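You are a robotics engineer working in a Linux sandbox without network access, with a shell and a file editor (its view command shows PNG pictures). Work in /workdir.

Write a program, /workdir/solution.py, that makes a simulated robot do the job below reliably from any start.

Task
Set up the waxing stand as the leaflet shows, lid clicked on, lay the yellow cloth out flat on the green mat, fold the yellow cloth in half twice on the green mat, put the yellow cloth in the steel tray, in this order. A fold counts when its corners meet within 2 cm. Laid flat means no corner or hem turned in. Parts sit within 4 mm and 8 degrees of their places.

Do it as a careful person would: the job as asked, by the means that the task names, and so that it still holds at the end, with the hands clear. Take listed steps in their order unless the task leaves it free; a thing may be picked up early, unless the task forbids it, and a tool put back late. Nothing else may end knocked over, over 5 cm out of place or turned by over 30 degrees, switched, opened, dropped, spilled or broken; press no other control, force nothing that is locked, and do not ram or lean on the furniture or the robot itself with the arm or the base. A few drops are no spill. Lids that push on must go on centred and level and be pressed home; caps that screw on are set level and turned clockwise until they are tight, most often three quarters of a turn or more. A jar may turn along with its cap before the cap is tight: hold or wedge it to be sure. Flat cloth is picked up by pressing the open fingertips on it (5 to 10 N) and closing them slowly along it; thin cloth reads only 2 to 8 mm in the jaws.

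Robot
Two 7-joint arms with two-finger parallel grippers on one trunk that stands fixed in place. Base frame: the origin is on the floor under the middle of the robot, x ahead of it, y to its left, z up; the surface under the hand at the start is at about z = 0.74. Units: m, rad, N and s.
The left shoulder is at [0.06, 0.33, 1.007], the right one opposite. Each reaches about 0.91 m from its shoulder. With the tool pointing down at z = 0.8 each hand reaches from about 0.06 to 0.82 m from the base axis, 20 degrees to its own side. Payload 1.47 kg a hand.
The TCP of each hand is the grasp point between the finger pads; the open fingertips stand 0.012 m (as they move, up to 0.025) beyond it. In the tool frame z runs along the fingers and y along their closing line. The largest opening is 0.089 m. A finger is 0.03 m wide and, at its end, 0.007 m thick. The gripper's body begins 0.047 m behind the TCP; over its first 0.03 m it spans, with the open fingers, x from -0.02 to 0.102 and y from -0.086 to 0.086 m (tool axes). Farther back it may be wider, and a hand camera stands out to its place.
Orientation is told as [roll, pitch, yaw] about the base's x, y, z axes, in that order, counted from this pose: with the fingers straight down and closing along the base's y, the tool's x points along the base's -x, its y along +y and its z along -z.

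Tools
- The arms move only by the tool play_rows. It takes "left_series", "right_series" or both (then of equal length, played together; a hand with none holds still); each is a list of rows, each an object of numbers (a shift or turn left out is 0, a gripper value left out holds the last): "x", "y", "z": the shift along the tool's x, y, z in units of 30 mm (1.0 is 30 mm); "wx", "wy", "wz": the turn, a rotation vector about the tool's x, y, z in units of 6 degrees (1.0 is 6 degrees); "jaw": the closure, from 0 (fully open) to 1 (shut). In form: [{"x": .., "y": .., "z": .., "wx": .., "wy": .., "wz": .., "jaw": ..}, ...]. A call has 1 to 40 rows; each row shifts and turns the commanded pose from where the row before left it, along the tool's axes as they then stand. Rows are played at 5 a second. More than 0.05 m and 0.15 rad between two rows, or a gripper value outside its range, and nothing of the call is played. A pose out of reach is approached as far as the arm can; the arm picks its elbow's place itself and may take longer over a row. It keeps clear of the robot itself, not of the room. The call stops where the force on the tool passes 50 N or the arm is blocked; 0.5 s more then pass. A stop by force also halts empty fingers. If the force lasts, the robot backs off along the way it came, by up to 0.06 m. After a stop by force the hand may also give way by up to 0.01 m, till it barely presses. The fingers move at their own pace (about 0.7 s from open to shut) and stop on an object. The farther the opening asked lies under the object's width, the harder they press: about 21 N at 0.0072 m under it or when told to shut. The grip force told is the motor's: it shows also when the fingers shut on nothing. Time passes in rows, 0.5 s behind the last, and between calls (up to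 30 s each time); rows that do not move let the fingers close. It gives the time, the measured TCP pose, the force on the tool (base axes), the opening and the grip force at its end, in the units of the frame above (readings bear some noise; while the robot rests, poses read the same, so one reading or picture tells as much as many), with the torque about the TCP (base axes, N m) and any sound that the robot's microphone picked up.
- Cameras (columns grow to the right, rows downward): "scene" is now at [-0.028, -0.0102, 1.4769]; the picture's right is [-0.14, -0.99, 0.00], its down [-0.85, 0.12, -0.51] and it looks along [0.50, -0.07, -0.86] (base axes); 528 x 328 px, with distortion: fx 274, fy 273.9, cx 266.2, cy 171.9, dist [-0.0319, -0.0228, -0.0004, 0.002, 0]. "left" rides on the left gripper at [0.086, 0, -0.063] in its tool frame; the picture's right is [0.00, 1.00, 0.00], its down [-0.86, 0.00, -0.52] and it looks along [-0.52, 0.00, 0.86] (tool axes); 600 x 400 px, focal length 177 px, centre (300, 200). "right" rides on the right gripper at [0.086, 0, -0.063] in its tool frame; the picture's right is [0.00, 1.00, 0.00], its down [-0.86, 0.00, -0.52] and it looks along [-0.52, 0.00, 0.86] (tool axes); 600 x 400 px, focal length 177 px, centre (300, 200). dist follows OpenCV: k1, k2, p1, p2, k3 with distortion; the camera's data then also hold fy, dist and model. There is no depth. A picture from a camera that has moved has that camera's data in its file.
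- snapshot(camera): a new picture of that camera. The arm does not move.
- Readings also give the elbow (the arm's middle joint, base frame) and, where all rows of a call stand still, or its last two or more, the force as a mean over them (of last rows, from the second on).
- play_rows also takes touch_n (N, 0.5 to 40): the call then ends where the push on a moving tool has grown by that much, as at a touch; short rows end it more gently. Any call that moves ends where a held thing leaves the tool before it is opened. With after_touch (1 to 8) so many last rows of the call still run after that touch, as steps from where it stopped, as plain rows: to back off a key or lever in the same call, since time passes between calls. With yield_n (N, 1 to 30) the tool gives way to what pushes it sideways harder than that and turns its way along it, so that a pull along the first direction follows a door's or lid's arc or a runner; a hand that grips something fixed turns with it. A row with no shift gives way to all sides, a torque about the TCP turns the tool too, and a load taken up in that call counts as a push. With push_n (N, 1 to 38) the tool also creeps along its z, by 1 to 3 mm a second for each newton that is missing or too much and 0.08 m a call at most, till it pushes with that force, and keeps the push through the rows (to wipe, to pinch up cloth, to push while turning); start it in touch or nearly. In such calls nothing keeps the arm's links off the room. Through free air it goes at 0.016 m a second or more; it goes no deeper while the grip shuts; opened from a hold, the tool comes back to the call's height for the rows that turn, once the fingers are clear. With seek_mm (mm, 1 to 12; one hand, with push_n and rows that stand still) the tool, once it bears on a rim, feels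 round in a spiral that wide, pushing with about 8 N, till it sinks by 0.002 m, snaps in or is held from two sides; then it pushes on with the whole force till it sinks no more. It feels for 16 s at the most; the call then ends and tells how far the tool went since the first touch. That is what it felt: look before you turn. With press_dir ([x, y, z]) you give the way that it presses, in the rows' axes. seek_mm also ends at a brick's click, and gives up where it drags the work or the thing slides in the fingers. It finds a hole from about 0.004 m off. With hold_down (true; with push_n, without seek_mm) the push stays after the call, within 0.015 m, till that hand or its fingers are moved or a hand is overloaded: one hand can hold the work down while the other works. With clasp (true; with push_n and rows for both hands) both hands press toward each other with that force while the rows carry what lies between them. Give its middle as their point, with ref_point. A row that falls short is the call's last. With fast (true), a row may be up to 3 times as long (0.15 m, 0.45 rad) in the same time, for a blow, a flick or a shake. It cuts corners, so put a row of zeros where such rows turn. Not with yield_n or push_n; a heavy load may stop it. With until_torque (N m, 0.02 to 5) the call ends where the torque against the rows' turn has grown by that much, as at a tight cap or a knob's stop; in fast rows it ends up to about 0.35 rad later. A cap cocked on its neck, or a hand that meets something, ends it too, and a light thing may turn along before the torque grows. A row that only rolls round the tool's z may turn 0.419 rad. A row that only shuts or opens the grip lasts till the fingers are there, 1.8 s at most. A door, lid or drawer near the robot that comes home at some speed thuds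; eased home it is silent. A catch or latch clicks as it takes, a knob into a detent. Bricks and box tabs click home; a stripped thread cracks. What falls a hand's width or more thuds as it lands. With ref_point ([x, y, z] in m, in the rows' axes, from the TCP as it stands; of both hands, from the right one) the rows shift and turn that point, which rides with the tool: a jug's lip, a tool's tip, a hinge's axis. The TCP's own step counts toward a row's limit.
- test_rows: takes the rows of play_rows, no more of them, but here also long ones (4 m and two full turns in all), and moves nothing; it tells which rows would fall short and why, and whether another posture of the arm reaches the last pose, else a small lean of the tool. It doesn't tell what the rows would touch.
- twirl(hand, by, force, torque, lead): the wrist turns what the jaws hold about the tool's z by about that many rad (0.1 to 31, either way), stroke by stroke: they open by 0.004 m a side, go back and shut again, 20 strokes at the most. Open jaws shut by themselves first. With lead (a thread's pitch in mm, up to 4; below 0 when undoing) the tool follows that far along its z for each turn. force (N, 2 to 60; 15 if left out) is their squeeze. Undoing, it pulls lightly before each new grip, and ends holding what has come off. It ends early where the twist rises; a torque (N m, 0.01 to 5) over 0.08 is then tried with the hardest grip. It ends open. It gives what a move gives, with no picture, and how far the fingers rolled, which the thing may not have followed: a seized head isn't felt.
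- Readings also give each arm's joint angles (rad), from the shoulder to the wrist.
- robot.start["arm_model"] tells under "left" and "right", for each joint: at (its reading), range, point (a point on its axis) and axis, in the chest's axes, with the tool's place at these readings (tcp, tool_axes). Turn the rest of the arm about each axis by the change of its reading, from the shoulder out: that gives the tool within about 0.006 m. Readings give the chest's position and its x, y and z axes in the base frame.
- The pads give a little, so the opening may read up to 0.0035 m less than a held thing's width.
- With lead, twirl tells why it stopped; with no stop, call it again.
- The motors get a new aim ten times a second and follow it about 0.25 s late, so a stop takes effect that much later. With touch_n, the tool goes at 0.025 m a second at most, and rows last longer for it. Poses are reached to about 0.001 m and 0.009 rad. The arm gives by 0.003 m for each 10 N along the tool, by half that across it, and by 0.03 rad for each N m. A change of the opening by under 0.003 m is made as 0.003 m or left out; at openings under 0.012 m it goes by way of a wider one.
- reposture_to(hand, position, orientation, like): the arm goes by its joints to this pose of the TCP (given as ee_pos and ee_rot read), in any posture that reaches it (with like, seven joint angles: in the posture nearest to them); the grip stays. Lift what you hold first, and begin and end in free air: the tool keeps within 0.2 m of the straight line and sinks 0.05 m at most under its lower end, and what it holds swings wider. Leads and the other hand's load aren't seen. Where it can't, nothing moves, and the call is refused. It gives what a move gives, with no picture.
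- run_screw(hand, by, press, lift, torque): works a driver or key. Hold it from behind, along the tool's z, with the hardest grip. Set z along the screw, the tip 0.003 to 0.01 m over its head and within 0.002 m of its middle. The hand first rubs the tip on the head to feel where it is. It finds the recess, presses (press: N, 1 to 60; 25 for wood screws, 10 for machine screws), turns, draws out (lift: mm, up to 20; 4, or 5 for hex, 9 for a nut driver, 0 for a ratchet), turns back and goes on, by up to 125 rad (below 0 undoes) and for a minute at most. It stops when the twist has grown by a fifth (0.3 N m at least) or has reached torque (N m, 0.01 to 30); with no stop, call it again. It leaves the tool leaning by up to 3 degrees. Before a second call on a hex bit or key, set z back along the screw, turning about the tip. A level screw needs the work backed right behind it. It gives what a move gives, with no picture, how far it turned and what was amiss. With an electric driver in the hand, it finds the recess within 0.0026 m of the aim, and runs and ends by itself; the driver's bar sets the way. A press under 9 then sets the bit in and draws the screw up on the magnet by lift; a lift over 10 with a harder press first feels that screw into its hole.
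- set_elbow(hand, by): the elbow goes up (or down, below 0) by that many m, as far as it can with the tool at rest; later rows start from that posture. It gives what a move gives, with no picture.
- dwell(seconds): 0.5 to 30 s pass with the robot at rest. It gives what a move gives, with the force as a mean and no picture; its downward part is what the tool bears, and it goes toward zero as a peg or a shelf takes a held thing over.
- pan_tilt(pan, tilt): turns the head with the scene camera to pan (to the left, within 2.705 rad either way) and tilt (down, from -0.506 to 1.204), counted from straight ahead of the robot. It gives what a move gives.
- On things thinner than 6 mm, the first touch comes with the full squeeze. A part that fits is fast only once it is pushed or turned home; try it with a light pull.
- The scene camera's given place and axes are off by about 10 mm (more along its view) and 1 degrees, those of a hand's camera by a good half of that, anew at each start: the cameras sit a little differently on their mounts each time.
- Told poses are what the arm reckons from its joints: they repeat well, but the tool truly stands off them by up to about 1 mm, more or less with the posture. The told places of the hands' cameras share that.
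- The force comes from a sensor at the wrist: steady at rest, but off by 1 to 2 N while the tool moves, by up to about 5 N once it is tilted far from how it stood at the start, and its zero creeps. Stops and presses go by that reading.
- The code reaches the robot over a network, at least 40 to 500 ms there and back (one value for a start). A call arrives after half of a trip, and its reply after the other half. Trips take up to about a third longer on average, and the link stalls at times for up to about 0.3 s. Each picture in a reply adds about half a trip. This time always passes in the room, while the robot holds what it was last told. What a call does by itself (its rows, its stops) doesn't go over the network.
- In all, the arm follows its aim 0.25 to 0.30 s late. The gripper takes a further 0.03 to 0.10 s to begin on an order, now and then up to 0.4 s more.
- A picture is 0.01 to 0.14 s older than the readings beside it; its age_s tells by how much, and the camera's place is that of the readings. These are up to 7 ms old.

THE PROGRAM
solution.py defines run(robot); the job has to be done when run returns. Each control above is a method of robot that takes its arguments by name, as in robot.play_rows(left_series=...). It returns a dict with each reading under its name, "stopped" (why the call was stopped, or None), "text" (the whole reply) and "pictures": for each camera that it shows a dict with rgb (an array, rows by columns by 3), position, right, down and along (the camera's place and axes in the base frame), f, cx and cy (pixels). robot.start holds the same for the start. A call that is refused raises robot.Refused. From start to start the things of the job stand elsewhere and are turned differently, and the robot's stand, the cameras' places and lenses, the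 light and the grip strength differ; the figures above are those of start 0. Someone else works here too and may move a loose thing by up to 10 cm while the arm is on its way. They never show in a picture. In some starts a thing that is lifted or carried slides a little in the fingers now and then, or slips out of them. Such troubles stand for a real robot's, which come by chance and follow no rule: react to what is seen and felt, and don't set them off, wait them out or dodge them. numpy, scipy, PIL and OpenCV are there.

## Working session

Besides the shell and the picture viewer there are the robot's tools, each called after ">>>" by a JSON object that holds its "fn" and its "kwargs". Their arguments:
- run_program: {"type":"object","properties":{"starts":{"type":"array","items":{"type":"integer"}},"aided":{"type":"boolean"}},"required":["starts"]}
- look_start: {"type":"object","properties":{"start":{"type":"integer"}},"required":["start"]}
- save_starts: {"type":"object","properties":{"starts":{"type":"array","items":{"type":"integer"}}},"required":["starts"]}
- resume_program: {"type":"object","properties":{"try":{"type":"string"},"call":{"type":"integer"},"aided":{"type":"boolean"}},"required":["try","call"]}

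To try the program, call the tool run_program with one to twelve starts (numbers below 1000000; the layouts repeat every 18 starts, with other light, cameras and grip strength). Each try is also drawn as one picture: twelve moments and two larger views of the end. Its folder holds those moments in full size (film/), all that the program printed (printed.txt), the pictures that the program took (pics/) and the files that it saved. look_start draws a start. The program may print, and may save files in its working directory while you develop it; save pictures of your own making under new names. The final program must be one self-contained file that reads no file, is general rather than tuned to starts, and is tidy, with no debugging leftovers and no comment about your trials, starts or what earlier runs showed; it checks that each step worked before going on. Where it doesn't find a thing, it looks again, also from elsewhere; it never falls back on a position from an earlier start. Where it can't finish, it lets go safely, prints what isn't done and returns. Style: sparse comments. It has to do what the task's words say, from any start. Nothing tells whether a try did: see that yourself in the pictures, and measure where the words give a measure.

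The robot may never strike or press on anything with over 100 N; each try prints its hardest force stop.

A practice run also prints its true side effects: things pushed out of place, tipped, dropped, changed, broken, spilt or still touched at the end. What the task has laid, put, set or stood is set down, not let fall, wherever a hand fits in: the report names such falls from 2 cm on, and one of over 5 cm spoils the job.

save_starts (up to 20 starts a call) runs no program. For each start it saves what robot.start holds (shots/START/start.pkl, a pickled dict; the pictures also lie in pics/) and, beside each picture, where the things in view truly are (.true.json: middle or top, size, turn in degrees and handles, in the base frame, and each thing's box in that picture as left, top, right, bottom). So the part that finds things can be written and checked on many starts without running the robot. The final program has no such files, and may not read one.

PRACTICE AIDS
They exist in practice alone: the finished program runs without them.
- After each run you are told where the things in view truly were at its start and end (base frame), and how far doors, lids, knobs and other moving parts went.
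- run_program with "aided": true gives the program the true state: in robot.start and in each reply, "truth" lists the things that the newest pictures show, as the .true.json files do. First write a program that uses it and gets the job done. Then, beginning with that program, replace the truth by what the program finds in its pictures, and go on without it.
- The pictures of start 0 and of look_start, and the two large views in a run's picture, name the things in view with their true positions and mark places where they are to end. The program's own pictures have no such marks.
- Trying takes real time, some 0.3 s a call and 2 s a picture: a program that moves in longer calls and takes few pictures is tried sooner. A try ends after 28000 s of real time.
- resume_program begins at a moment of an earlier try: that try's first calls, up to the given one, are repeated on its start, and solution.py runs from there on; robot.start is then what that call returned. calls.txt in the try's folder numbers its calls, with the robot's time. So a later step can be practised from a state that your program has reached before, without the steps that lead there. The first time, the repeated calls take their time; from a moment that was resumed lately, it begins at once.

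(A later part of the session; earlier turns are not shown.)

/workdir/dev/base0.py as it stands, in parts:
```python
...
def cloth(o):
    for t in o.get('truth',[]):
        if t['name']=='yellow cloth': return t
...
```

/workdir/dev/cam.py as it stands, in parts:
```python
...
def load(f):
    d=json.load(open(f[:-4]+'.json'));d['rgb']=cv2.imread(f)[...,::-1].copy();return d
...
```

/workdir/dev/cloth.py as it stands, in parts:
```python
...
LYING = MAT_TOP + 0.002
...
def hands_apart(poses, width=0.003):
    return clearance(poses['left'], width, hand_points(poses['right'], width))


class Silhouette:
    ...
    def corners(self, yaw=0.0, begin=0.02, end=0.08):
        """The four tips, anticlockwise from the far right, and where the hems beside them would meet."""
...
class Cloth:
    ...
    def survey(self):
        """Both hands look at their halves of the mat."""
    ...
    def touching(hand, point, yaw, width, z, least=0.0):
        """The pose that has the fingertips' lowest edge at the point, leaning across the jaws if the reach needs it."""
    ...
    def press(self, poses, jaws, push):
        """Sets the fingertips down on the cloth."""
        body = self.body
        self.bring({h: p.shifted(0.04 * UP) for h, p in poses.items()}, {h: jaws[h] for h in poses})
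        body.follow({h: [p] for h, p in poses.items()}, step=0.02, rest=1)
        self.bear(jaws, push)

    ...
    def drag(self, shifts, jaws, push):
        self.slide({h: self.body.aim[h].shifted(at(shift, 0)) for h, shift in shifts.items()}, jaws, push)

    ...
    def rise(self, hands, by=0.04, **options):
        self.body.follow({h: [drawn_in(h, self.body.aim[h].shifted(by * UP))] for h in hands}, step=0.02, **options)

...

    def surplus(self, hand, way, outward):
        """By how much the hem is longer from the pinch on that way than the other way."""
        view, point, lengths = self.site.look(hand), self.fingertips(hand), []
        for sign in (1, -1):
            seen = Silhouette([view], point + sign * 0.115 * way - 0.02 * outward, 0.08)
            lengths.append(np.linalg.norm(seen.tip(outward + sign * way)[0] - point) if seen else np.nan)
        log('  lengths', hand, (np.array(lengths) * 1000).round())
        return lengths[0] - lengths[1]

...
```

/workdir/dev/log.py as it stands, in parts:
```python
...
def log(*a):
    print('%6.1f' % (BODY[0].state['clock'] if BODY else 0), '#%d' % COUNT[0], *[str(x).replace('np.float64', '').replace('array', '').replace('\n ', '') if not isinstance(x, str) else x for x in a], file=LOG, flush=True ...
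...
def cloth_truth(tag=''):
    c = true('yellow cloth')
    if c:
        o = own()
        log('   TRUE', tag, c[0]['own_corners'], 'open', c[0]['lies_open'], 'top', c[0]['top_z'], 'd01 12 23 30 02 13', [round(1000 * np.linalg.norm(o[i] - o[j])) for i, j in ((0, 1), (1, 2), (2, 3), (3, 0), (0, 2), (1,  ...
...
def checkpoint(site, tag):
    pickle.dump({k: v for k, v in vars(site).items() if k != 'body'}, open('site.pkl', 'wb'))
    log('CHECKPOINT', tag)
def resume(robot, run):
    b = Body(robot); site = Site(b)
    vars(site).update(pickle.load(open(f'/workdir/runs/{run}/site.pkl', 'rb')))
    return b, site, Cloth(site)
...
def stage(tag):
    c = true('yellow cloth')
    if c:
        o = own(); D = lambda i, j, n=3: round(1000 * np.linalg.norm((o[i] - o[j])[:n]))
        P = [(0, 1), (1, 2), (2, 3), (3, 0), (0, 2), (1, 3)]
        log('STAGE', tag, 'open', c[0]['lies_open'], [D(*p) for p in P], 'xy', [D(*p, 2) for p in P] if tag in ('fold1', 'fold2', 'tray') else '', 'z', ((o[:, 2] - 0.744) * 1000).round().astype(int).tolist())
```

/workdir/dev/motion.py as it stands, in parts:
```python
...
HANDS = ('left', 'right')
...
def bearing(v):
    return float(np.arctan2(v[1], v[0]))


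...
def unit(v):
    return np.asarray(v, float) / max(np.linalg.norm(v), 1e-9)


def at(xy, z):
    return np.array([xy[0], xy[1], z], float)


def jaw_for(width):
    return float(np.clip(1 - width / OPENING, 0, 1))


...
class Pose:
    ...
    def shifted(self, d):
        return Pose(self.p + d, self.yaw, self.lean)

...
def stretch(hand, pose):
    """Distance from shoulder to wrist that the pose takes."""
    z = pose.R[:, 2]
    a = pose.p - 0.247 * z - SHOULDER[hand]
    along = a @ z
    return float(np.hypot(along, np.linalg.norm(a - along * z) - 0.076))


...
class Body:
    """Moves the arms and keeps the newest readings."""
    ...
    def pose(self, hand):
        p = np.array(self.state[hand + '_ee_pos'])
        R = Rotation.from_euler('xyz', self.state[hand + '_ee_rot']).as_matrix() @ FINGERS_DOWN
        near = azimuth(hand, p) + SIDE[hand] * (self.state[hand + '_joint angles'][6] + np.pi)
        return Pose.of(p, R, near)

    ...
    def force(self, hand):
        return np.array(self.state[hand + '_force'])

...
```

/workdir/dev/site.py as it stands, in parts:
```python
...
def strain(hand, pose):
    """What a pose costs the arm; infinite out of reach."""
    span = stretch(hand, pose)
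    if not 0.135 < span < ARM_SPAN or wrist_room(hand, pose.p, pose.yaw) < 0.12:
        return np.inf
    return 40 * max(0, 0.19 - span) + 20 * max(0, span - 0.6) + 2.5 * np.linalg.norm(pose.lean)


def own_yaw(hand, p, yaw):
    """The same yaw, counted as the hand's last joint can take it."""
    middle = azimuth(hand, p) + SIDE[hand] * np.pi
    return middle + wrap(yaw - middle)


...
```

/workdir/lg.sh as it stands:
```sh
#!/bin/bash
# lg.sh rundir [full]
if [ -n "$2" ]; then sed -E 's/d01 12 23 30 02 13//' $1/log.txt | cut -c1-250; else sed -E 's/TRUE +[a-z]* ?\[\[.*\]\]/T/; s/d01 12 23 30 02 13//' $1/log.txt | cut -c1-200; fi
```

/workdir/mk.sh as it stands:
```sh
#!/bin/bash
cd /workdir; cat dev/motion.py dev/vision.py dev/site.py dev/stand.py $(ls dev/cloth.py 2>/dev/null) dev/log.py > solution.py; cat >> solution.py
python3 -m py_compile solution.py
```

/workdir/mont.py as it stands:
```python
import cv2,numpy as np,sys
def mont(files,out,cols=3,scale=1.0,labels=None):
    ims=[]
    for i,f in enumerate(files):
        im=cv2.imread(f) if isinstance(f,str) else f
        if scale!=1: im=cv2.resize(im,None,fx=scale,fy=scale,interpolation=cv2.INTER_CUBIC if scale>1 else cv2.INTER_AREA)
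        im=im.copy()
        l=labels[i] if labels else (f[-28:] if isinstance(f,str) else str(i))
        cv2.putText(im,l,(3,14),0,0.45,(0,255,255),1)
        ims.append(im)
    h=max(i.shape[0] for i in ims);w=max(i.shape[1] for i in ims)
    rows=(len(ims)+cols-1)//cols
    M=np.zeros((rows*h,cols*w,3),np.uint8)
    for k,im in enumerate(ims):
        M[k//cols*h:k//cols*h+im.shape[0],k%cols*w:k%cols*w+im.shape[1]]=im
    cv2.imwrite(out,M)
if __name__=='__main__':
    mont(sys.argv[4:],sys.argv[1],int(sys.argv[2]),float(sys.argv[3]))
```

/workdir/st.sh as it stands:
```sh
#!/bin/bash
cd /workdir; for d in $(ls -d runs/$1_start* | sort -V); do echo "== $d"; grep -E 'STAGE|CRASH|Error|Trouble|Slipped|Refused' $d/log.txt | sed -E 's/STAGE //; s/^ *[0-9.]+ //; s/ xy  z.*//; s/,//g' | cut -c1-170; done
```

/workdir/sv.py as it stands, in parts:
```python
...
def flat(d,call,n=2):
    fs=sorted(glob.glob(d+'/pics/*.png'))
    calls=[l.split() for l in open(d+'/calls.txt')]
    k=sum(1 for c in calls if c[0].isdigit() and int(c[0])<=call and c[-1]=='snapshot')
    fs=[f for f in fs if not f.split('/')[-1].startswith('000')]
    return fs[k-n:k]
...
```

View /workdir/v/a.png

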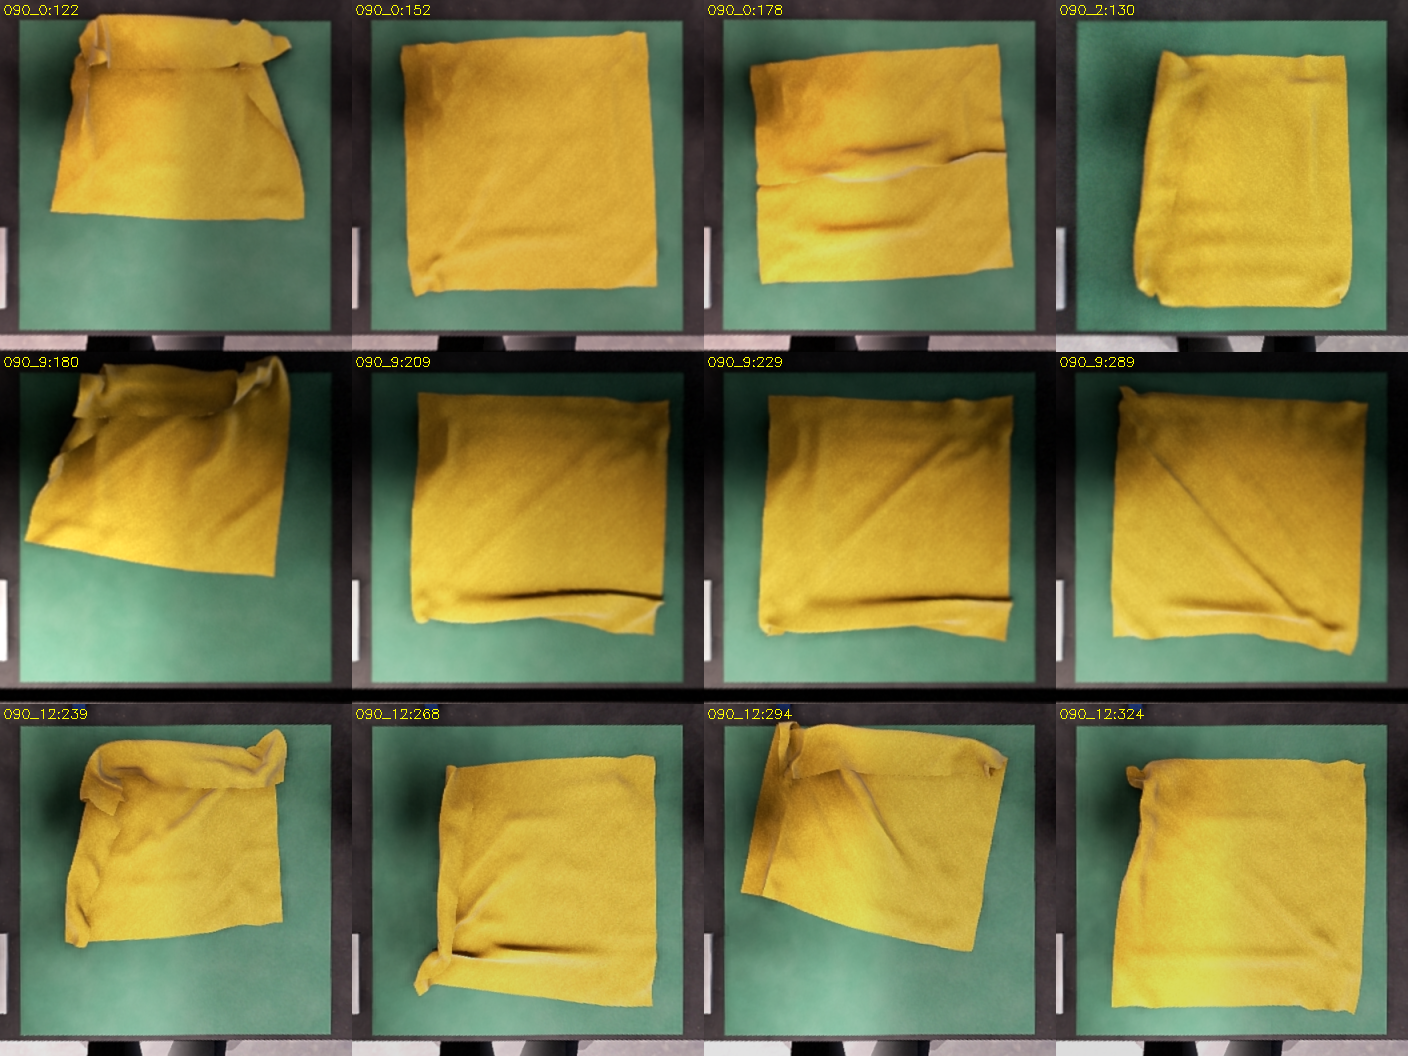

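```bash
cd /workdir; ./lg.sh runs/090_start9 | sed -n '/#180 STAGE/,/#229 STAGE/p' | grep -v imbalance | cut -c1-150; python3 - <<'E'
s=open('dev/cloth.py').read()
i=s.index("    def surplus(")
s=s[:i]+'''    def wiping(self, hand, point, way, width):
        """The pose for wiping that way with the pads side by side."""
        poses = [self.touching(hand, point, own_yaw(hand, point, bearing(way) + turn), width, LYING + 0.004) for turn in (0, np.pi)]
        return poses

    def wipe(self, holder, anchor, begin, end, push=5, widths=(0.0, 0.0)):
        """One hand holds the cloth down while the other strokes it outward."""
        hand, way = HANDS[holder == 'left'], unit(end - begin)
        cloud, options = self.site.cloud(), []
        for stroke in self.wiping(hand, begin, way, widths[0]):
            for yaw in np.arange(8) * np.pi / 4:
                hold = self.touching(holder, anchor, own_yaw(holder, anchor, yaw), 0, LYING + 0.004)
                room = min(hands_apart({holder: hold, hand: stroke}), self.site.room(hold, 0, cloud),
                           self.site.room(stroke.shifted(at(end - begin, 0)), widths[1], cloud))
                cost = strain(holder, hold) + strain(hand, stroke) + 0.2 * abs(hold.yaw - self.body.aim[holder].yaw) + 0.2 * abs(stroke.yaw - self.body.aim[hand].yaw)
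                options.append((cost + 500 * max(0, 0.02 - room), len(options), {holder: hold, hand: stroke}))
        cost, _, poses = min(options)
        log('wipe', holder, round(cost, 2))
        self.press(poses, {holder: 1, hand: jaw_for(widths[0])}, push)
        count = int(np.linalg.norm(end - begin) / 0.012)
        jaws = np.linspace(jaw_for(widths[0]), jaw_for(widths[1]), count)
        for part in np.array_split(jaws, 3):
            self.drag({holder: np.zeros(2), hand: (end - begin) / 3}, {holder: [1] * len(part), hand: part}, push)
            log('  force', self.body.force(hand), self.body.force(holder)); cloth_truth()
        self.rise(HANDS)

'''+s[i:]
open('dev/cloth.py','w').write(s)
E
cat > dev/run_x.py <<'E'
@guarded
def run(robot):
    b,site,c=resume(robot,'090_start9'); checkpoint(site,'')
    seen=c.survey()
    for i,holder,push in ((3,'left',5),(2,'right',5),(3,'left',10)):
        tips,m=seen.corners(); mid=m.mean(0); w=unit(m[i]-mid)
        c.wipe(holder,mid-0.05*w,m[i]-0.11*w,m[i]+0.025*w,push)
        seen=c.survey(); stage('wipe')
E
./mk.sh < dev/run_x.py
```

```text
 338.5 #180 STAGE open_up open 0.69 [314, 273, 229, 160, 357, 312] xy  z [1, 2, -3, 28]
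 353.2 #186 pinched [(([0.3999, 0.0383, 0.7684]), ([-0.01,  0.  ]), 0.0), (([ 0.3657, -0.1932,  0.7691]), ([-0.,  0.]), 0.002)]
 354.1 #187    >> play_rows ['stopped in row 3 (left hand): the held thing left the tool; the commanded pose is now the measured one']
 354.1 #187 lifted [0.0, 0.002]
 354.1 #187    T open 0.66 top 0.782  [280, 242, 229, 146, 344, 275]
 366.8 #190 pinched [(([0.4012, 0.0385, 0.7688]), ([-0., -0.]), 0.0025)]
 368.0 #191 lifted [0.002]
 368.0 #191    T open 0.65 top 0.782  [277, 244, 234, 130, 335, 274]
 377.7 #197 hanging 0.242 room 0.077 -0.0 [(0.1), (0.0), (0.2)]
 377.7 #197    T open 0.17 top 1.088  [282, 251, 295, 236, 389, 364]
 384.2 #200 laid
 384.2 #200    T open 0.87 top 0.789  [283, 277, 301, 268, 408, 391]
 388.4 #203    T open 0.85 top 0.76  [273, 264, 308, 275, 401, 391]
 391.0 #204    T open 0.87 top 0.759  [291, 279, 308, 283, 406, 415]
 399.5 #209 survey 0.903 True blunt [6. 2. 6. 5.] sides [312. 282. 297. 292.]
 399.5 #209    T open 0.88 top 0.76  [290, 287, 310, 285, 406, 421]
 399.5 #209 STAGE spread open 0.88 [290, 287, 310, 285, 406, 421] xy  z [0, 2, 14, 0]
 399.5 #209 shifts [[14.0, 2.0], [16.0, -2.0], [-19.0, 7.0], [-11.0, -7.0]] blunt [6. 2. 6. 5.]
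 435.9 #229 survey 0.909 True blunt [4. 2. 8. 7.] sides [304. 293. 301. 304.]
 435.9 #229    T open 0.88 top 0.763  [299, 299, 302, 299, 426, 422]
 435.9 #229 STAGE square_up open 0.88 [299, 299, 302, 299, 426, 422] xy  z [0, 8, 8, 0]
```

>>> {"fn": "resume_program", "kwargs": {"try": "090_start9", "call": 209, "aided": true}}

```text
start 9: the program ran to its end; ended at 487 s after 41 calls; force stops 2, the hardest at 50 N; side effects: none; picture: runs/091_start9/film.png
truly, at the start (base frame, m): wax pot middle [0.485, 0.148, 0.769], turned -152.0 degrees; felt dauber middle [0.293, 0.392, 0.777], turned 164.0 degrees; billet rest middle [0.426, 0.244, 0.767], turned 126.0 degrees; billet rest middle [0.558, 0.216, 0.767], turned 167.0 degrees; sample billet middle [0.392, 0.393, 0.752], turned 78.0 degrees; pot lid middle [0.371, 0.15, 0.748], turned 165.0 degrees; yellow cloth middle [0.448, -0.466, 0.763], its own corners [[0.429, -0.427, 0.745], [0.38, -0.544, 0.774], [0.447, -0.49, 0.774], [0.566, -0.39, 0.741]], 28% lying open; green mat top [0.385, -0.105, 0.743], turned -90.0 degrees; leaflet middle [0.729, 0.172, 0.873], turned -80.0 degrees; steel tray middle [0.418, -0.461, 0.752], turned -98.0 degrees
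truly, at the end (base frame, m): wax pot middle [0.485, 0.148, 0.769], turned -152.0 degrees; felt dauber middle [0.293, 0.392, 0.777], turned 164.0 degrees; billet rest middle [0.426, 0.244, 0.767], turned 126.0 degrees; billet rest middle [0.558, 0.216, 0.767], turned 167.0 degrees; sample billet middle [0.392, 0.393, 0.752], turned 78.0 degrees; pot lid middle [0.371, 0.15, 0.748], turned 165.0 degrees; yellow cloth middle [0.304, -0.185, 0.751], its own corners [[0.231, -0.032, 0.744], [0.267, -0.28, 0.752], [0.454, -0.274, 0.751], [0.437, -0.048, 0.744]], 59% lying open; green mat top [0.385, -0.105, 0.743], turned -90.0 degrees; wax tray top [0.418, -0.461, 0.744], turned -98.0 degrees; steel tray middle [0.418, -0.461, 0.752], turned -98.0 degrees; leaflet middle [0.729, 0.172, 0.873], turned -80.0 degrees
```

```bash
cd /workdir; ./lg.sh runs/091_start9 | cut -c1-190; ./lg.sh runs/090_start9 | grep -B3 -A3 '50' | grep -i -B3 -A2 'force' | head -12 | cut -c1-220
```

```text
 399.7 #0 CHECKPOINT 
 401.4 #3 survey 0.903 True blunt [7. 2. 6. 5.] sides [313. 283. 296. 292.]
 401.4 #3    T open 0.88 top 0.76  [290, 287, 310, 285, 406, 421]
 401.4 #3 wipe left 0.95
 413.3 #7    >> play_rows ['stopped in row 6 (right hand): the force on the tool passed its limit at 50 N (the readings are from after the stop); the commanded pose is now the measured one']
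 417.1 #9   force [-1.9  4.8 13. ] [-1.2  1.5  3.6]
 417.1 #9    T open 0.87 top 0.766  [292, 279, 307, 279, 399, 419]
 418.9 #10   force [7.7 7.6 4.8] [-4.2 -2.5  4.7]
 418.9 #10    T open 0.78 top 0.765  [261, 247, 298, 263, 355, 400]
 420.3 #11    elbow right -0.18 play_rows
 420.3 #11    >> play_rows ['stopped in row 5 (right hand): the arm was blocked; the commanded pose is now the measured one']
 420.3 #11   force [-1.1 -1.3 -1.4] [2.1 0.8 0. ]
 420.3 #11    T open 0.66 top 0.776  [249, 150, 298, 267, 345, 329]
 430.9 #15 survey 0.677 True blunt [12.  3.  4. 33.] sides [301. 280. 244. 180.]
 430.9 #15    T open 0.66 top 0.776  [249, 149, 298, 267, 345, 328]
 430.9 #15 STAGE wipe open 0.66 [249, 149, 298, 267, 345, 328] xy  z [0, 23, 11, 0]
 430.9 #15 wipe right 2.16
 444.2 #20   force [ 2.8 -2.3  5.2] [-2.1 -0.5  5.4]
 444.2 #20    T open 0.69 top 0.776  [258, 151, 300, 259, 355, 324]
 446.0 #21   force [ 2.9 -2.8  5.8] [-2.3 -0.6  5.2]
 446.0 #21    T open 0.7 top 0.773  [251, 179, 302, 235, 363, 321]
 447.6 #22   force [ 6.2 -4.3  4.6] [-2.1  1.4  3.5]
 447.6 #22    T open 0.67 top 0.765  [255, 196, 299, 221, 379, 309]
 453.5 #26 survey 0.685 True blunt [ 6.  3. 27.  4.] sides [275. 257. 277. 195.]
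 453.5 #26    T open 0.66 top 0.77  [254, 191, 274, 223, 361, 306]
 453.5 #26 STAGE wipe open 0.66 [254, 191, 274, 223, 361, 306] xy  z [13, 15, 8, 2]
 453.5 #26 wipe left 20.94
 466.6 #29    >> play_rows ['left hand out of reach, approached as far as the arm can: row 19 (row 19: the arm would meet the other arm; short by 0.007 m and 0.14 rad)']
 467.8 #30    >> play_rows ['left hand out of reach, approached as far as the arm can: row 2 (row 2: the arm would meet the other arm; short by 0.006 m and 0.07 rad)']
 468.6 #31    >> play_rows ['left hand out of reach, approached as far as the arm can: row 1 (row 1: the arm would meet the other arm; short by 0.016 m and 0.017 rad)']
 473.8 #34    >> play_rows ['stopped in row 3 (right hand): the force on the tool passed its limit at 50 N (the readings are from after the stop); the commanded pose is now the measured one'
 475.6 #35   force [3.6 5.1 8.4] [ 0.   0.  -0.5]
 475.6 #35    T open 0.66 top 0.769  [250, 196, 274, 219, 355, 312]
 477.4 #36   force [ 3.5  6.7 10.6] [ 0.1  0.1 -0.2]
 477.4 #36    T open 0.62 top 0.771  [240, 208, 252, 214, 346, 300]
 479.1 #37   force [3.1 6.7 9.9] [-4.6  4.6 13.7]
 479.1 #37    T open 0.6 top 0.775  [255, 194, 225, 209, 332, 293]
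 480.1 #38    elbow right -0.09 play_rows
 487.0 #41 survey 0.621 True blunt [ 3.  4. 15.  7.] sides [231. 227. 276. 215.]
 487.0 #41    T open 0.59 top 0.776  [251, 187, 227, 207, 329, 288]
 487.0 #41 STAGE wipe open 0.59 [251, 187, 227, 207, 329, 288] xy  z [0, 8, 7, 0]
 435.9 #229 survey 0.909 True blunt [4. 2. 8. 7.] sides [304. 293. 301. 304.]
 435.9 #229    T open 0.88 top 0.763  [299, 299, 302, 299, 426, 422]
 435.9 #229 STAGE square_up open 0.88 [299, 299, 302, 299, 426, 422] xy  z [0, 8, 8, 0]
 442.2 #232    >> play_rows ['stopped in row 4 (right hand): the force on the tool passed its limit at 50 N (the readings are from after the stop); the commanded pose is now the measured one']
 444.2 #233   imbalance [ 0.47 -0.83] [(7.0), (5.3)]
 445.7 #234   imbalance [-0.1  1. ] [(8.0), (7.6)]
```

```bash
cd /workdir; cat >> dev/log.py <<'E'
def verbose(*hands):
    inner = Body.call
    def call(s, name, **k):
        o = inner(s, name, **k)
        if name != 'snapshot':
            for h in hands:
                p = s.pose(h); log('    ', name[:4], 'push' if 'push_n' in k else '', h[0], p.p, round(p.yaw, 2), p.lean.round(2), 'q', np.round(s.state[h + '_joint angles'], 2), 'F', s.force(h), 'st', round(stretch(h, p), 3))
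        return o
    Body.call = call
E
cat > dev/run_x.py <<'E'
@guarded
def run(robot):
    b,site,c=resume(robot,'090_start9'); checkpoint(site,'')
    log([(j['range']) for j in robot.start['arm_model']['right']['joints']] if 'arm_model' in robot.start and 'joints' in robot.start['arm_model']['right'] else robot.start.get('arm_model',{}).get('right'))
    seen=c.survey()
    verbose('right')
    for i,holder,push in ((3,'left',5),):
        tips,m=seen.corners(); mid=m.mean(0); w=unit(m[i]-mid)
        c.wipe(holder,mid-0.05*w,m[i]-0.11*w,m[i]+0.025*w,push)
E
./mk.sh < dev/run_x.py
```

```text
(no output)
```

>>> {"fn": "resume_program", "kwargs": {"try": "090_start9", "call": 209, "aided": true}}

```text
start 9: the program ran to its end; ended at 423 s after 13 calls; force stops 2, the hardest at 50 N; side effects: none; picture: runs/092_start9/film.png
truly, at the start (base frame, m): wax pot middle [0.485, 0.148, 0.769], turned -152.0 degrees; felt dauber middle [0.293, 0.392, 0.777], turned 164.0 degrees; billet rest middle [0.426, 0.244, 0.767], turned 126.0 degrees; billet rest middle [0.558, 0.216, 0.767], turned 167.0 degrees; sample billet middle [0.392, 0.393, 0.752], turned 78.0 degrees; pot lid middle [0.371, 0.15, 0.748], turned 165.0 degrees; yellow cloth middle [0.448, -0.466, 0.763], its own corners [[0.429, -0.427, 0.745], [0.38, -0.544, 0.774], [0.447, -0.49, 0.774], [0.566, -0.39, 0.741]], 28% lying open; green mat top [0.385, -0.105, 0.743], turned -90.0 degrees; leaflet middle [0.729, 0.172, 0.873], turned -80.0 degrees; steel tray middle [0.418, -0.461, 0.752], turned -98.0 degrees
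truly, at the end (base frame, m): wax pot middle [0.485, 0.148, 0.769], turned -152.0 degrees; felt dauber middle [0.293, 0.392, 0.777], turned 164.0 degrees; billet rest middle [0.426, 0.244, 0.767], turned 126.0 degrees; billet rest middle [0.558, 0.216, 0.767], turned 167.0 degrees; sample billet middle [0.392, 0.393, 0.752], turned 78.0 degrees; pot lid middle [0.371, 0.15, 0.748], turned 165.0 degrees; yellow cloth middle [0.385, -0.138, 0.749], its own corners [[0.27, -0.019, 0.744], [0.316, -0.229, 0.756], [0.488, -0.282, 0.756], [0.532, 0.01, 0.744]], 65% lying open; green mat top [0.385, -0.105, 0.743], turned -90.0 degrees; wax tray top [0.418, -0.461, 0.744], turned -98.0 degrees; steel tray middle [0.418, -0.461, 0.752], turned -98.0 degrees; leaflet middle [0.729, 0.172, 0.873], turned -80.0 degrees
```

```bash
cd /workdir; ./lg.sh runs/092_start9 1 | cut -c1-250; python3 -c "
import pickle,glob;s=pickle.load(open(glob.glob('shots/*/start.pkl')[0],'rb'));m=s['arm_model']['right'];print(m.keys() if isinstance(m,dict) else m);print([ (j['range']) for j in m['joints']])"
```

```text
 399.7 #0 CHECKPOINT 
 399.7 #0 {'at': [1.27112, -0.77039, -0.72693, 2.22215, -0.48189, 1.55003, -2.42636], 'range': [[-3.05433, 3.05433], [-2.02458, 2.05949], [-3.05433, 3.05433], [-0.05236, 3.15905], [-3.05433, 3.05433], [-1.65806, 3.10669], [-3.05433, 3.05433]], 'point
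 401.3 #3 survey 0.903 True blunt [7. 2. 7. 5.] sides [312. 282. 296. 291.]
 401.3 #3    TRUE  [[0.269, 0.027, 0.744], [0.251, -0.262, 0.746], [0.537, -0.278, 0.758], [0.554, 0.031, 0.744]] open 0.88 top 0.76  [290, 287, 310, 285, 406, 421]
 401.3 #3 wipe left 0.95
 409.2 #4      play  r [ 0.3295 -0.1873  0.8138] -5.53 [-0. -0.] q [-0.16 -0.32  0.71  2.8   0.36  0.62  2.62] F [ 0.1  0.5 -0.6] st 0.236
 410.3 #5      set_  r [ 0.3295 -0.1874  0.8138] -5.53 [-0. -0.] q [-0.16 -0.32  0.71  2.8   0.36  0.62  2.62] F [ 0.2  0.5 -0.6] st 0.236
 411.5 #6      play  r [ 0.3292 -0.1875  0.7741] -5.53 [-0. -0.] q [-0.25 -0.14  0.79  2.83  0.24  0.43  2.71] F [ 0.3  0.1 -0.5] st 0.23
 413.1 #7    >> play_rows ['stopped in row 6 (right hand): the force on the tool passed its limit at 50 N (the readings are from after the stop); the commanded pose is now the measured one']
 413.1 #7      play push r [ 0.3297 -0.1872  0.7687] -5.53 [-0. -0.] q [-0.27 -0.11  0.8   2.83  0.2   0.4   2.74] F [0.5 0.  1.1] st 0.23
 414.4 #8    >> play_rows ['stopped in row 4 (right hand): the force on the tool passed its limit at 50 N (the readings are from after the stop); the commanded pose is now the measured one']
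 414.4 #8      play push r [ 0.3297 -0.1868  0.7687] -5.53 [-0. -0.] q [-0.27 -0.11  0.8   2.83  0.2   0.4   2.74] F [-0.8 -0.2  1. ] st 0.231
 416.4 #9      play push r [ 0.3307 -0.1872  0.7686] -5.53 [-0. -0.] q [-0.27 -0.11  0.8   2.83  0.2   0.4   2.74] F [ 0.3 -0.1  0.5] st 0.231
 418.2 #10      play push r [ 0.3002 -0.2154  0.7684] -5.53 [ 0. -0.] q [-0.14 -0.26  0.71  2.96  0.42  0.41  2.55] F [2.8 1.8 5.4] st 0.189
 418.2 #10   force [2.8 1.8 5.4] [-1.1  1.7  3.9]
 418.2 #10    TRUE  [[0.271, 0.029, 0.744], [0.252, -0.263, 0.745], [0.532, -0.278, 0.757], [0.553, 0.029, 0.744]] open 0.88 top 0.765  [293, 281, 308, 282, 403, 419]
 420.0 #11      play push r [ 0.2698 -0.2433  0.7685] -5.53 [0.01 0.  ] q [-0.02 -0.41  0.62  3.09  0.56  0.44  2.43] F [7.2 5.6 4. ] st 0.148
 420.0 #11   force [7.2 5.6 4. ] [-3.6 -1.3  5.8]
 420.0 #11    TRUE  [[0.276, -0.003, 0.744], [0.25, -0.263, 0.743], [0.496, -0.28, 0.759], [0.537, 0.014, 0.744]] open 0.78 top 0.765  [261, 247, 297, 262, 354, 399]
 421.4 #12    elbow right -0.17 play_rows
 421.4 #12    >> play_rows ['stopped in row 5 (right hand): the arm was blocked; the commanded pose is now the measured one']
 421.4 #12      play push r [ 0.3204 -0.2405  0.8415] -5.78 [0.21 0.29] q [-0.46 -0.87  0.81  3.02  1.18  0.91  2.02] F [ 0.8 -0.8 -0.4] st 0.145
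 421.4 #12   force [ 0.8 -0.8 -0.4] [ 1.   1.5 -0.4]
 421.4 #12    TRUE  [[0.27, -0.019, 0.744], [0.316, -0.229, 0.756], [0.489, -0.282, 0.755], [0.532, 0.01, 0.744]] open 0.65 top 0.773  [215, 181, 295, 264, 342, 322]
 423.2 #13      play  r [ 0.2965 -0.2559  0.8541] -5.81 [0.15 0.26] q [-0.46 -1.02  0.71  3.04  1.01  1.08  2.12] F [ 0.4 -0.5 -0.1] st 0.144
dict_keys(['at', 'range', 'point', 'axis', 'slides', 'tcp', 'tool_axes'])Traceback (most recent call last):
  File "<string>", line 2, in <module>
    import pickle,glob;s=pickle.load(open(glob.glob('shots/*/start.pkl')[0],'rb'));m=s['arm_model']['right'];print(m.keys() if isinstance(m,dict) else m);print([ (j['range']) for j in m['joints']])
                                                                                                                                                                                        ~^^^^^^^^^^
KeyError: 'joints'
```

```bash
cd /workdir; cat > m2.py <<'E'
import sys,glob,cv2,re,numpy as np
from mont import mont
ims=[];names=[]
for r in sys.argv[1:]:
    d='runs/'+r.replace('_','_start')
    L=open(d+'/log.txt').read().split('\n')
    i=[k for k,l in enumerate(L) if ' laid' in l][0]
    l=[l for l in L[i:] if ' tip ' in l][0]; call=int(l.split('#')[1].split()[0])
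    import sv
    f=sv.flat(d,call,1)[0]
    im=cv2.imread(f)[0:200,180:440]
    ims.append((im*min(3,230/max(1,np.percentile(im,98)))).clip(0,255).astype('uint8')); names.append(r)
mont(ims,'v/a.png',4,1.4,names)
E
python3 m2.py 090_{0,1,2,3,8,9,10,11,12,13,15,17}
```

```text
(no output)
```

View /workdir/v/a.png

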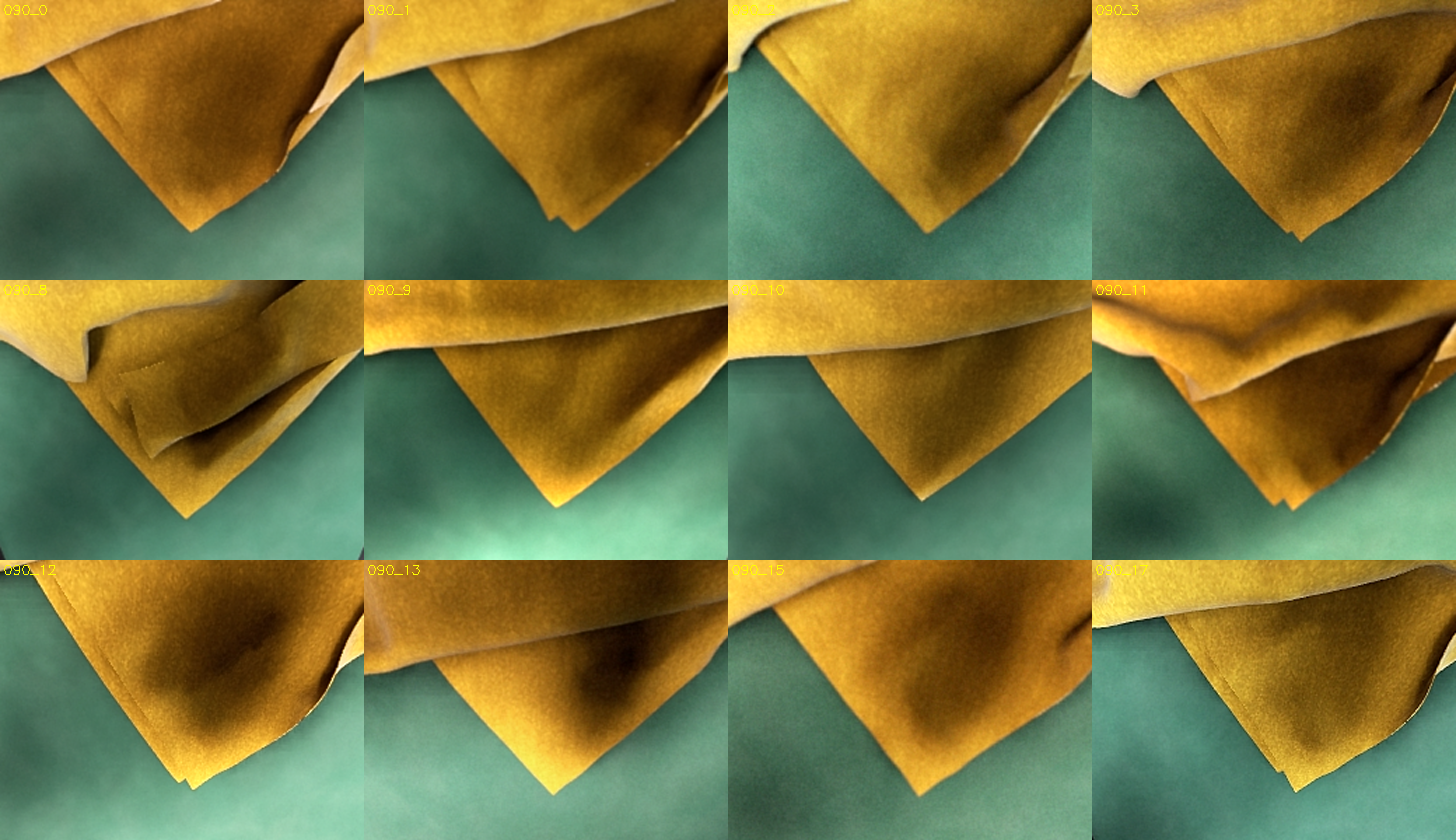

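```bash
cd /workdir; for s in 10 13 9 2; do echo == $s; ./lg.sh runs/090_start$s 1 | sed -n '/heap/,/STAGE open_up/p' | grep -v -E 'imbalance|elbow' | head -26 | grep -E 'heap|trail |pinched|TRUE|hanging| tip' | sed -E 's/^ *[0-9.]+ //; s/top [0-9.]+//' | awk 'NR<=3 || NR>6' | cut -c1-190; done
```

```text
== 10
#34 heap [ 0.4654 -0.3663 -0.0069] [ 0.6028 -0.2823] [-0.6978 -0.7163] [ 0.5763 -0.3096] 0.0014885023418759469 True
#38 pinched [(([ 0.5778, -0.3086,  0.7907]), ([ 0.01, -0.  ]), 0.002)]
#39    TRUE  [[0.472, -0.333, 0.745], [0.438, -0.454, 0.775], [0.498, -0.39, 0.773], [0.6, -0.278, 0.749]] open 0.27   [129, 88, 153, 139, 69, 241]
#53 pinched [(([ 0.4866, -0.05  ,  0.7694]), ([0., 0.]), 0.0)]
#54    TRUE  [[0.498, -0.139, 0.744], [0.492, -0.005, 0.744], [0.497, -0.131, 0.746], [0.503, -0.392, 0.781]] open 0.46   [134, 126, 263, 256, 8, 389]
#57 pinched [(([ 0.4881, -0.0518,  0.7701]), ([ 0., -0.]), 0.0076)]
#58    TRUE  [[0.498, -0.14, 0.744], [0.49, -0.011, 0.769], [0.497, -0.131, 0.746], [0.502, -0.392, 0.781]] open 0.4   [132, 122, 263, 255, 9, 381]
#63 hanging 0.325 room 0.17 0.9 [(0.2), (1.0), (2.0)]
#63    TRUE  [[0.341, -0.037, 0.872], [0.375, 0.142, 1.044], [0.338, -0.003, 0.842], [0.366, -0.153, 0.999]] open 0.17   [251, 251, 219, 174, 45, 299]
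#66    TRUE  [[0.511, -0.045, 0.744], [0.674, 0.141, 0.816], [0.474, -0.013, 0.744], [0.664, -0.141, 0.781]] open 0.31   [258, 262, 232, 184, 49, 284]
#70 tip [ 0.4803 -0.0153] [ 0.9964 -0.0853]
#74 pinched [(([ 0.5312, -0.0215,  0.7703]), ([ 0., -0.]), 0.002)]
#75    TRUE  [[0.511, -0.045, 0.745], [0.587, 0.166, 0.744], [0.479, -0.015, 0.767], [0.659, -0.166, 0.765]] open 0.3   [224, 212, 235, 192, 49, 340]
#79 hanging 0.192 room 0.047 0.6 [(1.0), (3.2)]
#79    TRUE  [[0.349, -0.089, 0.892], [0.38, 0.063, 0.825], [0.288, 0.087, 1.084], [0.362, -0.094, 1.039]] open 0.13   [169, 276, 201, 148, 268, 266]
== 13
#36 heap [ 0.383  -0.5848 -0.3572] [ 0.54   -0.5488] [-0.8818 -0.4717] [ 0.5065 -0.5668] 0.0003740634104858753 True
#40 pinched [(([ 0.5079, -0.5675,  0.7903]), ([ 0.01, -0.  ]), 0.002)]
#41    TRUE  [[0.402, -0.554, 0.745], [0.33, -0.658, 0.775], [0.409, -0.616, 0.772], [0.536, -0.552, 0.742]] open 0.27   [130, 90, 145, 134, 68, 234]
#56 pinched [(([ 0.4874, -0.2628,  0.7711]), ([-0.01, -0.15]), 0.0016)]
#57    TRUE  [[0.412, -0.354, 0.744], [0.475, -0.217, 0.75], [0.436, -0.336, 0.744], [0.434, -0.596, 0.782]] open 0.48   [151, 125, 263, 246, 30, 383]
#61 pinched [(([ 0.4869, -0.2653,  0.7708]), ([-0.01, -0.15]), 0.002)]
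#62    TRUE  [[0.412, -0.354, 0.744], [0.476, -0.229, 0.762], [0.436, -0.336, 0.744], [0.435, -0.596, 0.782]] open 0.43   [142, 116, 263, 246, 30, 370]
#68 hanging 0.308 room 0.161 1.0 [(0.6), (1.3)]
#68    TRUE  [[0.229, -0.236, 0.863], [0.265, -0.044, 1.045], [0.229, -0.206, 0.835], [0.256, -0.342, 1.001]] open 0.15   [267, 268, 216, 176, 41, 301]
#71    TRUE  [[0.375, -0.243, 0.744], [0.545, -0.046, 0.817], [0.341, -0.214, 0.744], [0.533, -0.338, 0.777]] open 0.31   [270, 274, 231, 187, 45, 295]
#75 tip [ 0.3445 -0.2173] [ 0.999  -0.0439]
#81 pinched [(([ 0.3963, -0.2216,  0.7699]), ([-0.  , -0.01]), 0.002)]
#82    TRUE  [[0.375, -0.243, 0.745], [0.435, -0.035, 0.76], [0.347, -0.205, 0.756], [0.528, -0.332, 0.788]] open 0.28   [217, 191, 223, 182, 48, 312]
#86 hanging 0.189 room 0.043 -0.0 [(0.2), (1.6)]
#86    TRUE  [[0.254, -0.29, 0.893], [0.284, -0.145, 0.829], [0.181, -0.105, 1.069], [0.259, -0.279, 1.047]] open 0.14   [161, 264, 192, 154, 266, 257]
#89    TRUE  [[0.42, -0.303, 0.779], [0.35, -0.136, 0.747], [0.489, -0.109, 0.801], [0.565, -0.278, 0.778]] open 0.4   [184, 152, 187, 147, 207, 260]
== 9
#35 heap [ 0.4171 -0.4627 -0.1237] [ 0.5634 -0.3927] [-0.7604 -0.6494] [ 0.5345 -0.4174] 0.0019009774774084026 True
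#39 pinched [(([ 0.5369, -0.417 ,  0.7911]), ([ 0.01, -0.  ]), 0.002)]
#40    TRUE  [[0.429, -0.428, 0.745], [0.38, -0.544, 0.775], [0.446, -0.488, 0.771], [0.556, -0.396, 0.741]] open 0.27   [129, 87, 147, 131, 68, 232]
#53 pinched [(([ 0.447 , -0.1518,  0.7688]), ([ 0., -0.]), 0.0011)]
#54    TRUE  [[0.44, -0.244, 0.743], [0.456, -0.122, 0.771], [0.446, -0.232, 0.744], [0.436, -0.496, 0.778]] open 0.48   [126, 114, 266, 254, 13, 375]
#58 pinched [(([ 0.4499, -0.1536,  0.7694]), ([-0.  , -0.01]), 0.0087)]
#60    TRUE  [[0.44, -0.244, 0.744], [0.447, -0.129, 0.795], [0.445, -0.233, 0.749], [0.437, -0.497, 0.778]] open 0.45   [126, 114, 266, 255, 13, 369]
#67 hanging 0.322 room 0.167 0.2 [(0.7), (1.0), (2.1)]
#67    TRUE  [[0.232, -0.136, 0.871], [0.264, 0.058, 1.047], [0.223, -0.113, 0.831], [0.265, -0.255, 1.0]] open 0.17   [264, 279, 225, 179, 47, 317]
#71    TRUE  [[0.382, -0.143, 0.744], [0.543, 0.055, 0.819], [0.339, -0.114, 0.744], [0.54, -0.239, 0.785]] open 0.32   [266, 275, 240, 189, 52, 296]
#75 tip [ 0.3426 -0.1157] [ 0.9964 -0.0852]
#79 pinched [(([ 0.3929, -0.1226,  0.7693]), ([ 0., -0.]), 0.002)]
#80    TRUE  [[0.382, -0.143, 0.744], [0.467, 0.065, 0.744], [0.35, -0.125, 0.751], [0.541, -0.239, 0.795]] open 0.29   [225, 223, 227, 193, 37, 317]
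#83 hanging 0.189 room 0.049 0.4 [(1.8)]
#83    TRUE  [[0.247, -0.134, 0.9], [0.263, -0.047, 0.821], [0.184, -0.02, 1.066], [0.264, -0.178, 1.067]] open 0.13   [119, 259, 177, 174, 211, 279]
#87    TRUE  [[0.415, -0.148, 0.744], [0.344, -0.048, 0.755], [0.494, -0.021, 0.797], [0.576, -0.178, 0.79]] open 0.39   [123, 158, 177, 170, 159, 268]
== 2
#33 heap [ 0.5609 -0.3154  0.3045] [ 0.6641 -0.1895] [-0.4345 -0.9007] [ 0.6476 -0.2237] 0.0012244463864480443 True
#38 pinched [(([ 0.6489, -0.2229,  0.7906]), ([0.  , 0.01]), 0.002)]
#39    TRUE  [[0.555, -0.279, 0.745], [0.562, -0.405, 0.775], [0.598, -0.324, 0.773], [0.662, -0.193, 0.746]] open 0.27   [130, 89, 148, 137, 68, 236]
#52 pinched [(([ 0.5062, -0.0087,  0.7687]), ([ 0.  , -0.01]), 0.0)]
#53    TRUE  [[0.501, -0.078, 0.745], [0.511, 0.037, 0.744], [0.43, -0.084, 0.744], [0.494, -0.348, 0.785]] open 0.43   [115, 146, 275, 273, 71, 388]
#61 pinched [(([ 0.5084, -0.0101,  0.7693]), ([ 0.  , -0.01]), 0.0088)]
#62    TRUE  [[0.507, -0.078, 0.758], [0.505, 0.024, 0.778], [0.43, -0.085, 0.744], [0.493, -0.347, 0.784]] open 0.38   [104, 137, 272, 271, 79, 371]
#69 hanging 0.317 room 0.161 -0.2 [(0.2), (0.8), (1.6)]
#69    TRUE  [[0.237, 0.035, 0.898], [0.37, 0.199, 1.053], [0.326, 0.038, 0.828], [0.368, -0.101, 1.002]] open 0.19   [262, 280, 227, 216, 113, 304]
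#74    TRUE  [[0.466, 0.029, 0.745], [0.67, 0.196, 0.826], [0.466, 0.026, 0.744], [0.662, -0.091, 0.782]] open 0.3   [276, 278, 231, 233, 3, 290]
#78 tip [0.4667 0.0261] [ 0.9988 -0.0486]
#83 pinched [(([0.5183, 0.0229, 0.7693]), ([ 0.01, -0.01]), 0.002)]
#84    TRUE  [[0.468, 0.031, 0.765], [0.606, 0.221, 0.744], [0.467, 0.026, 0.744], [0.663, -0.095, 0.776]] open 0.34   [236, 239, 233, 232, 22, 323]
#88 hanging 0.183 room 0.042 0.6 [(2.3)]
#88    TRUE  [[0.287, 0.135, 1.081], [0.344, 0.157, 0.821], [0.344, -0.081, 0.804], [0.364, -0.04, 1.038]] open 0.11   [267, 239, 238, 196, 356, 294]
```

```bash
cd /workdir; cat > m3.py <<'E'
import sys,glob,cv2,re,numpy as np
from mont import mont
import sv
ims=[];names=[]
for r in sys.argv[1:]:
    d='runs/'+r.replace('_','_start')
    L=open(d+'/log.txt').read().split('\n')
    for key,box in ((' heap',(0,300,130,470)),(' tip ',(0,300,130,470))):
        l=[l for l in L if key in l][0]; call=int(l.split('#')[1].split()[0])
        f=sv.flat(d,call,1)[0]
        im=cv2.imread(f)[box[0]:box[1],box[2]:box[3]]
        ims.append((im*min(3,230/max(1,np.percentile(im,98)))).clip(0,255).astype('uint8')); names.append(r)
mont(ims,'v/a.png',4,1.05,names)
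E
python3 m3.py 090_{0,1,2,3,8,9,10,13}
```

```text
(no output)
```

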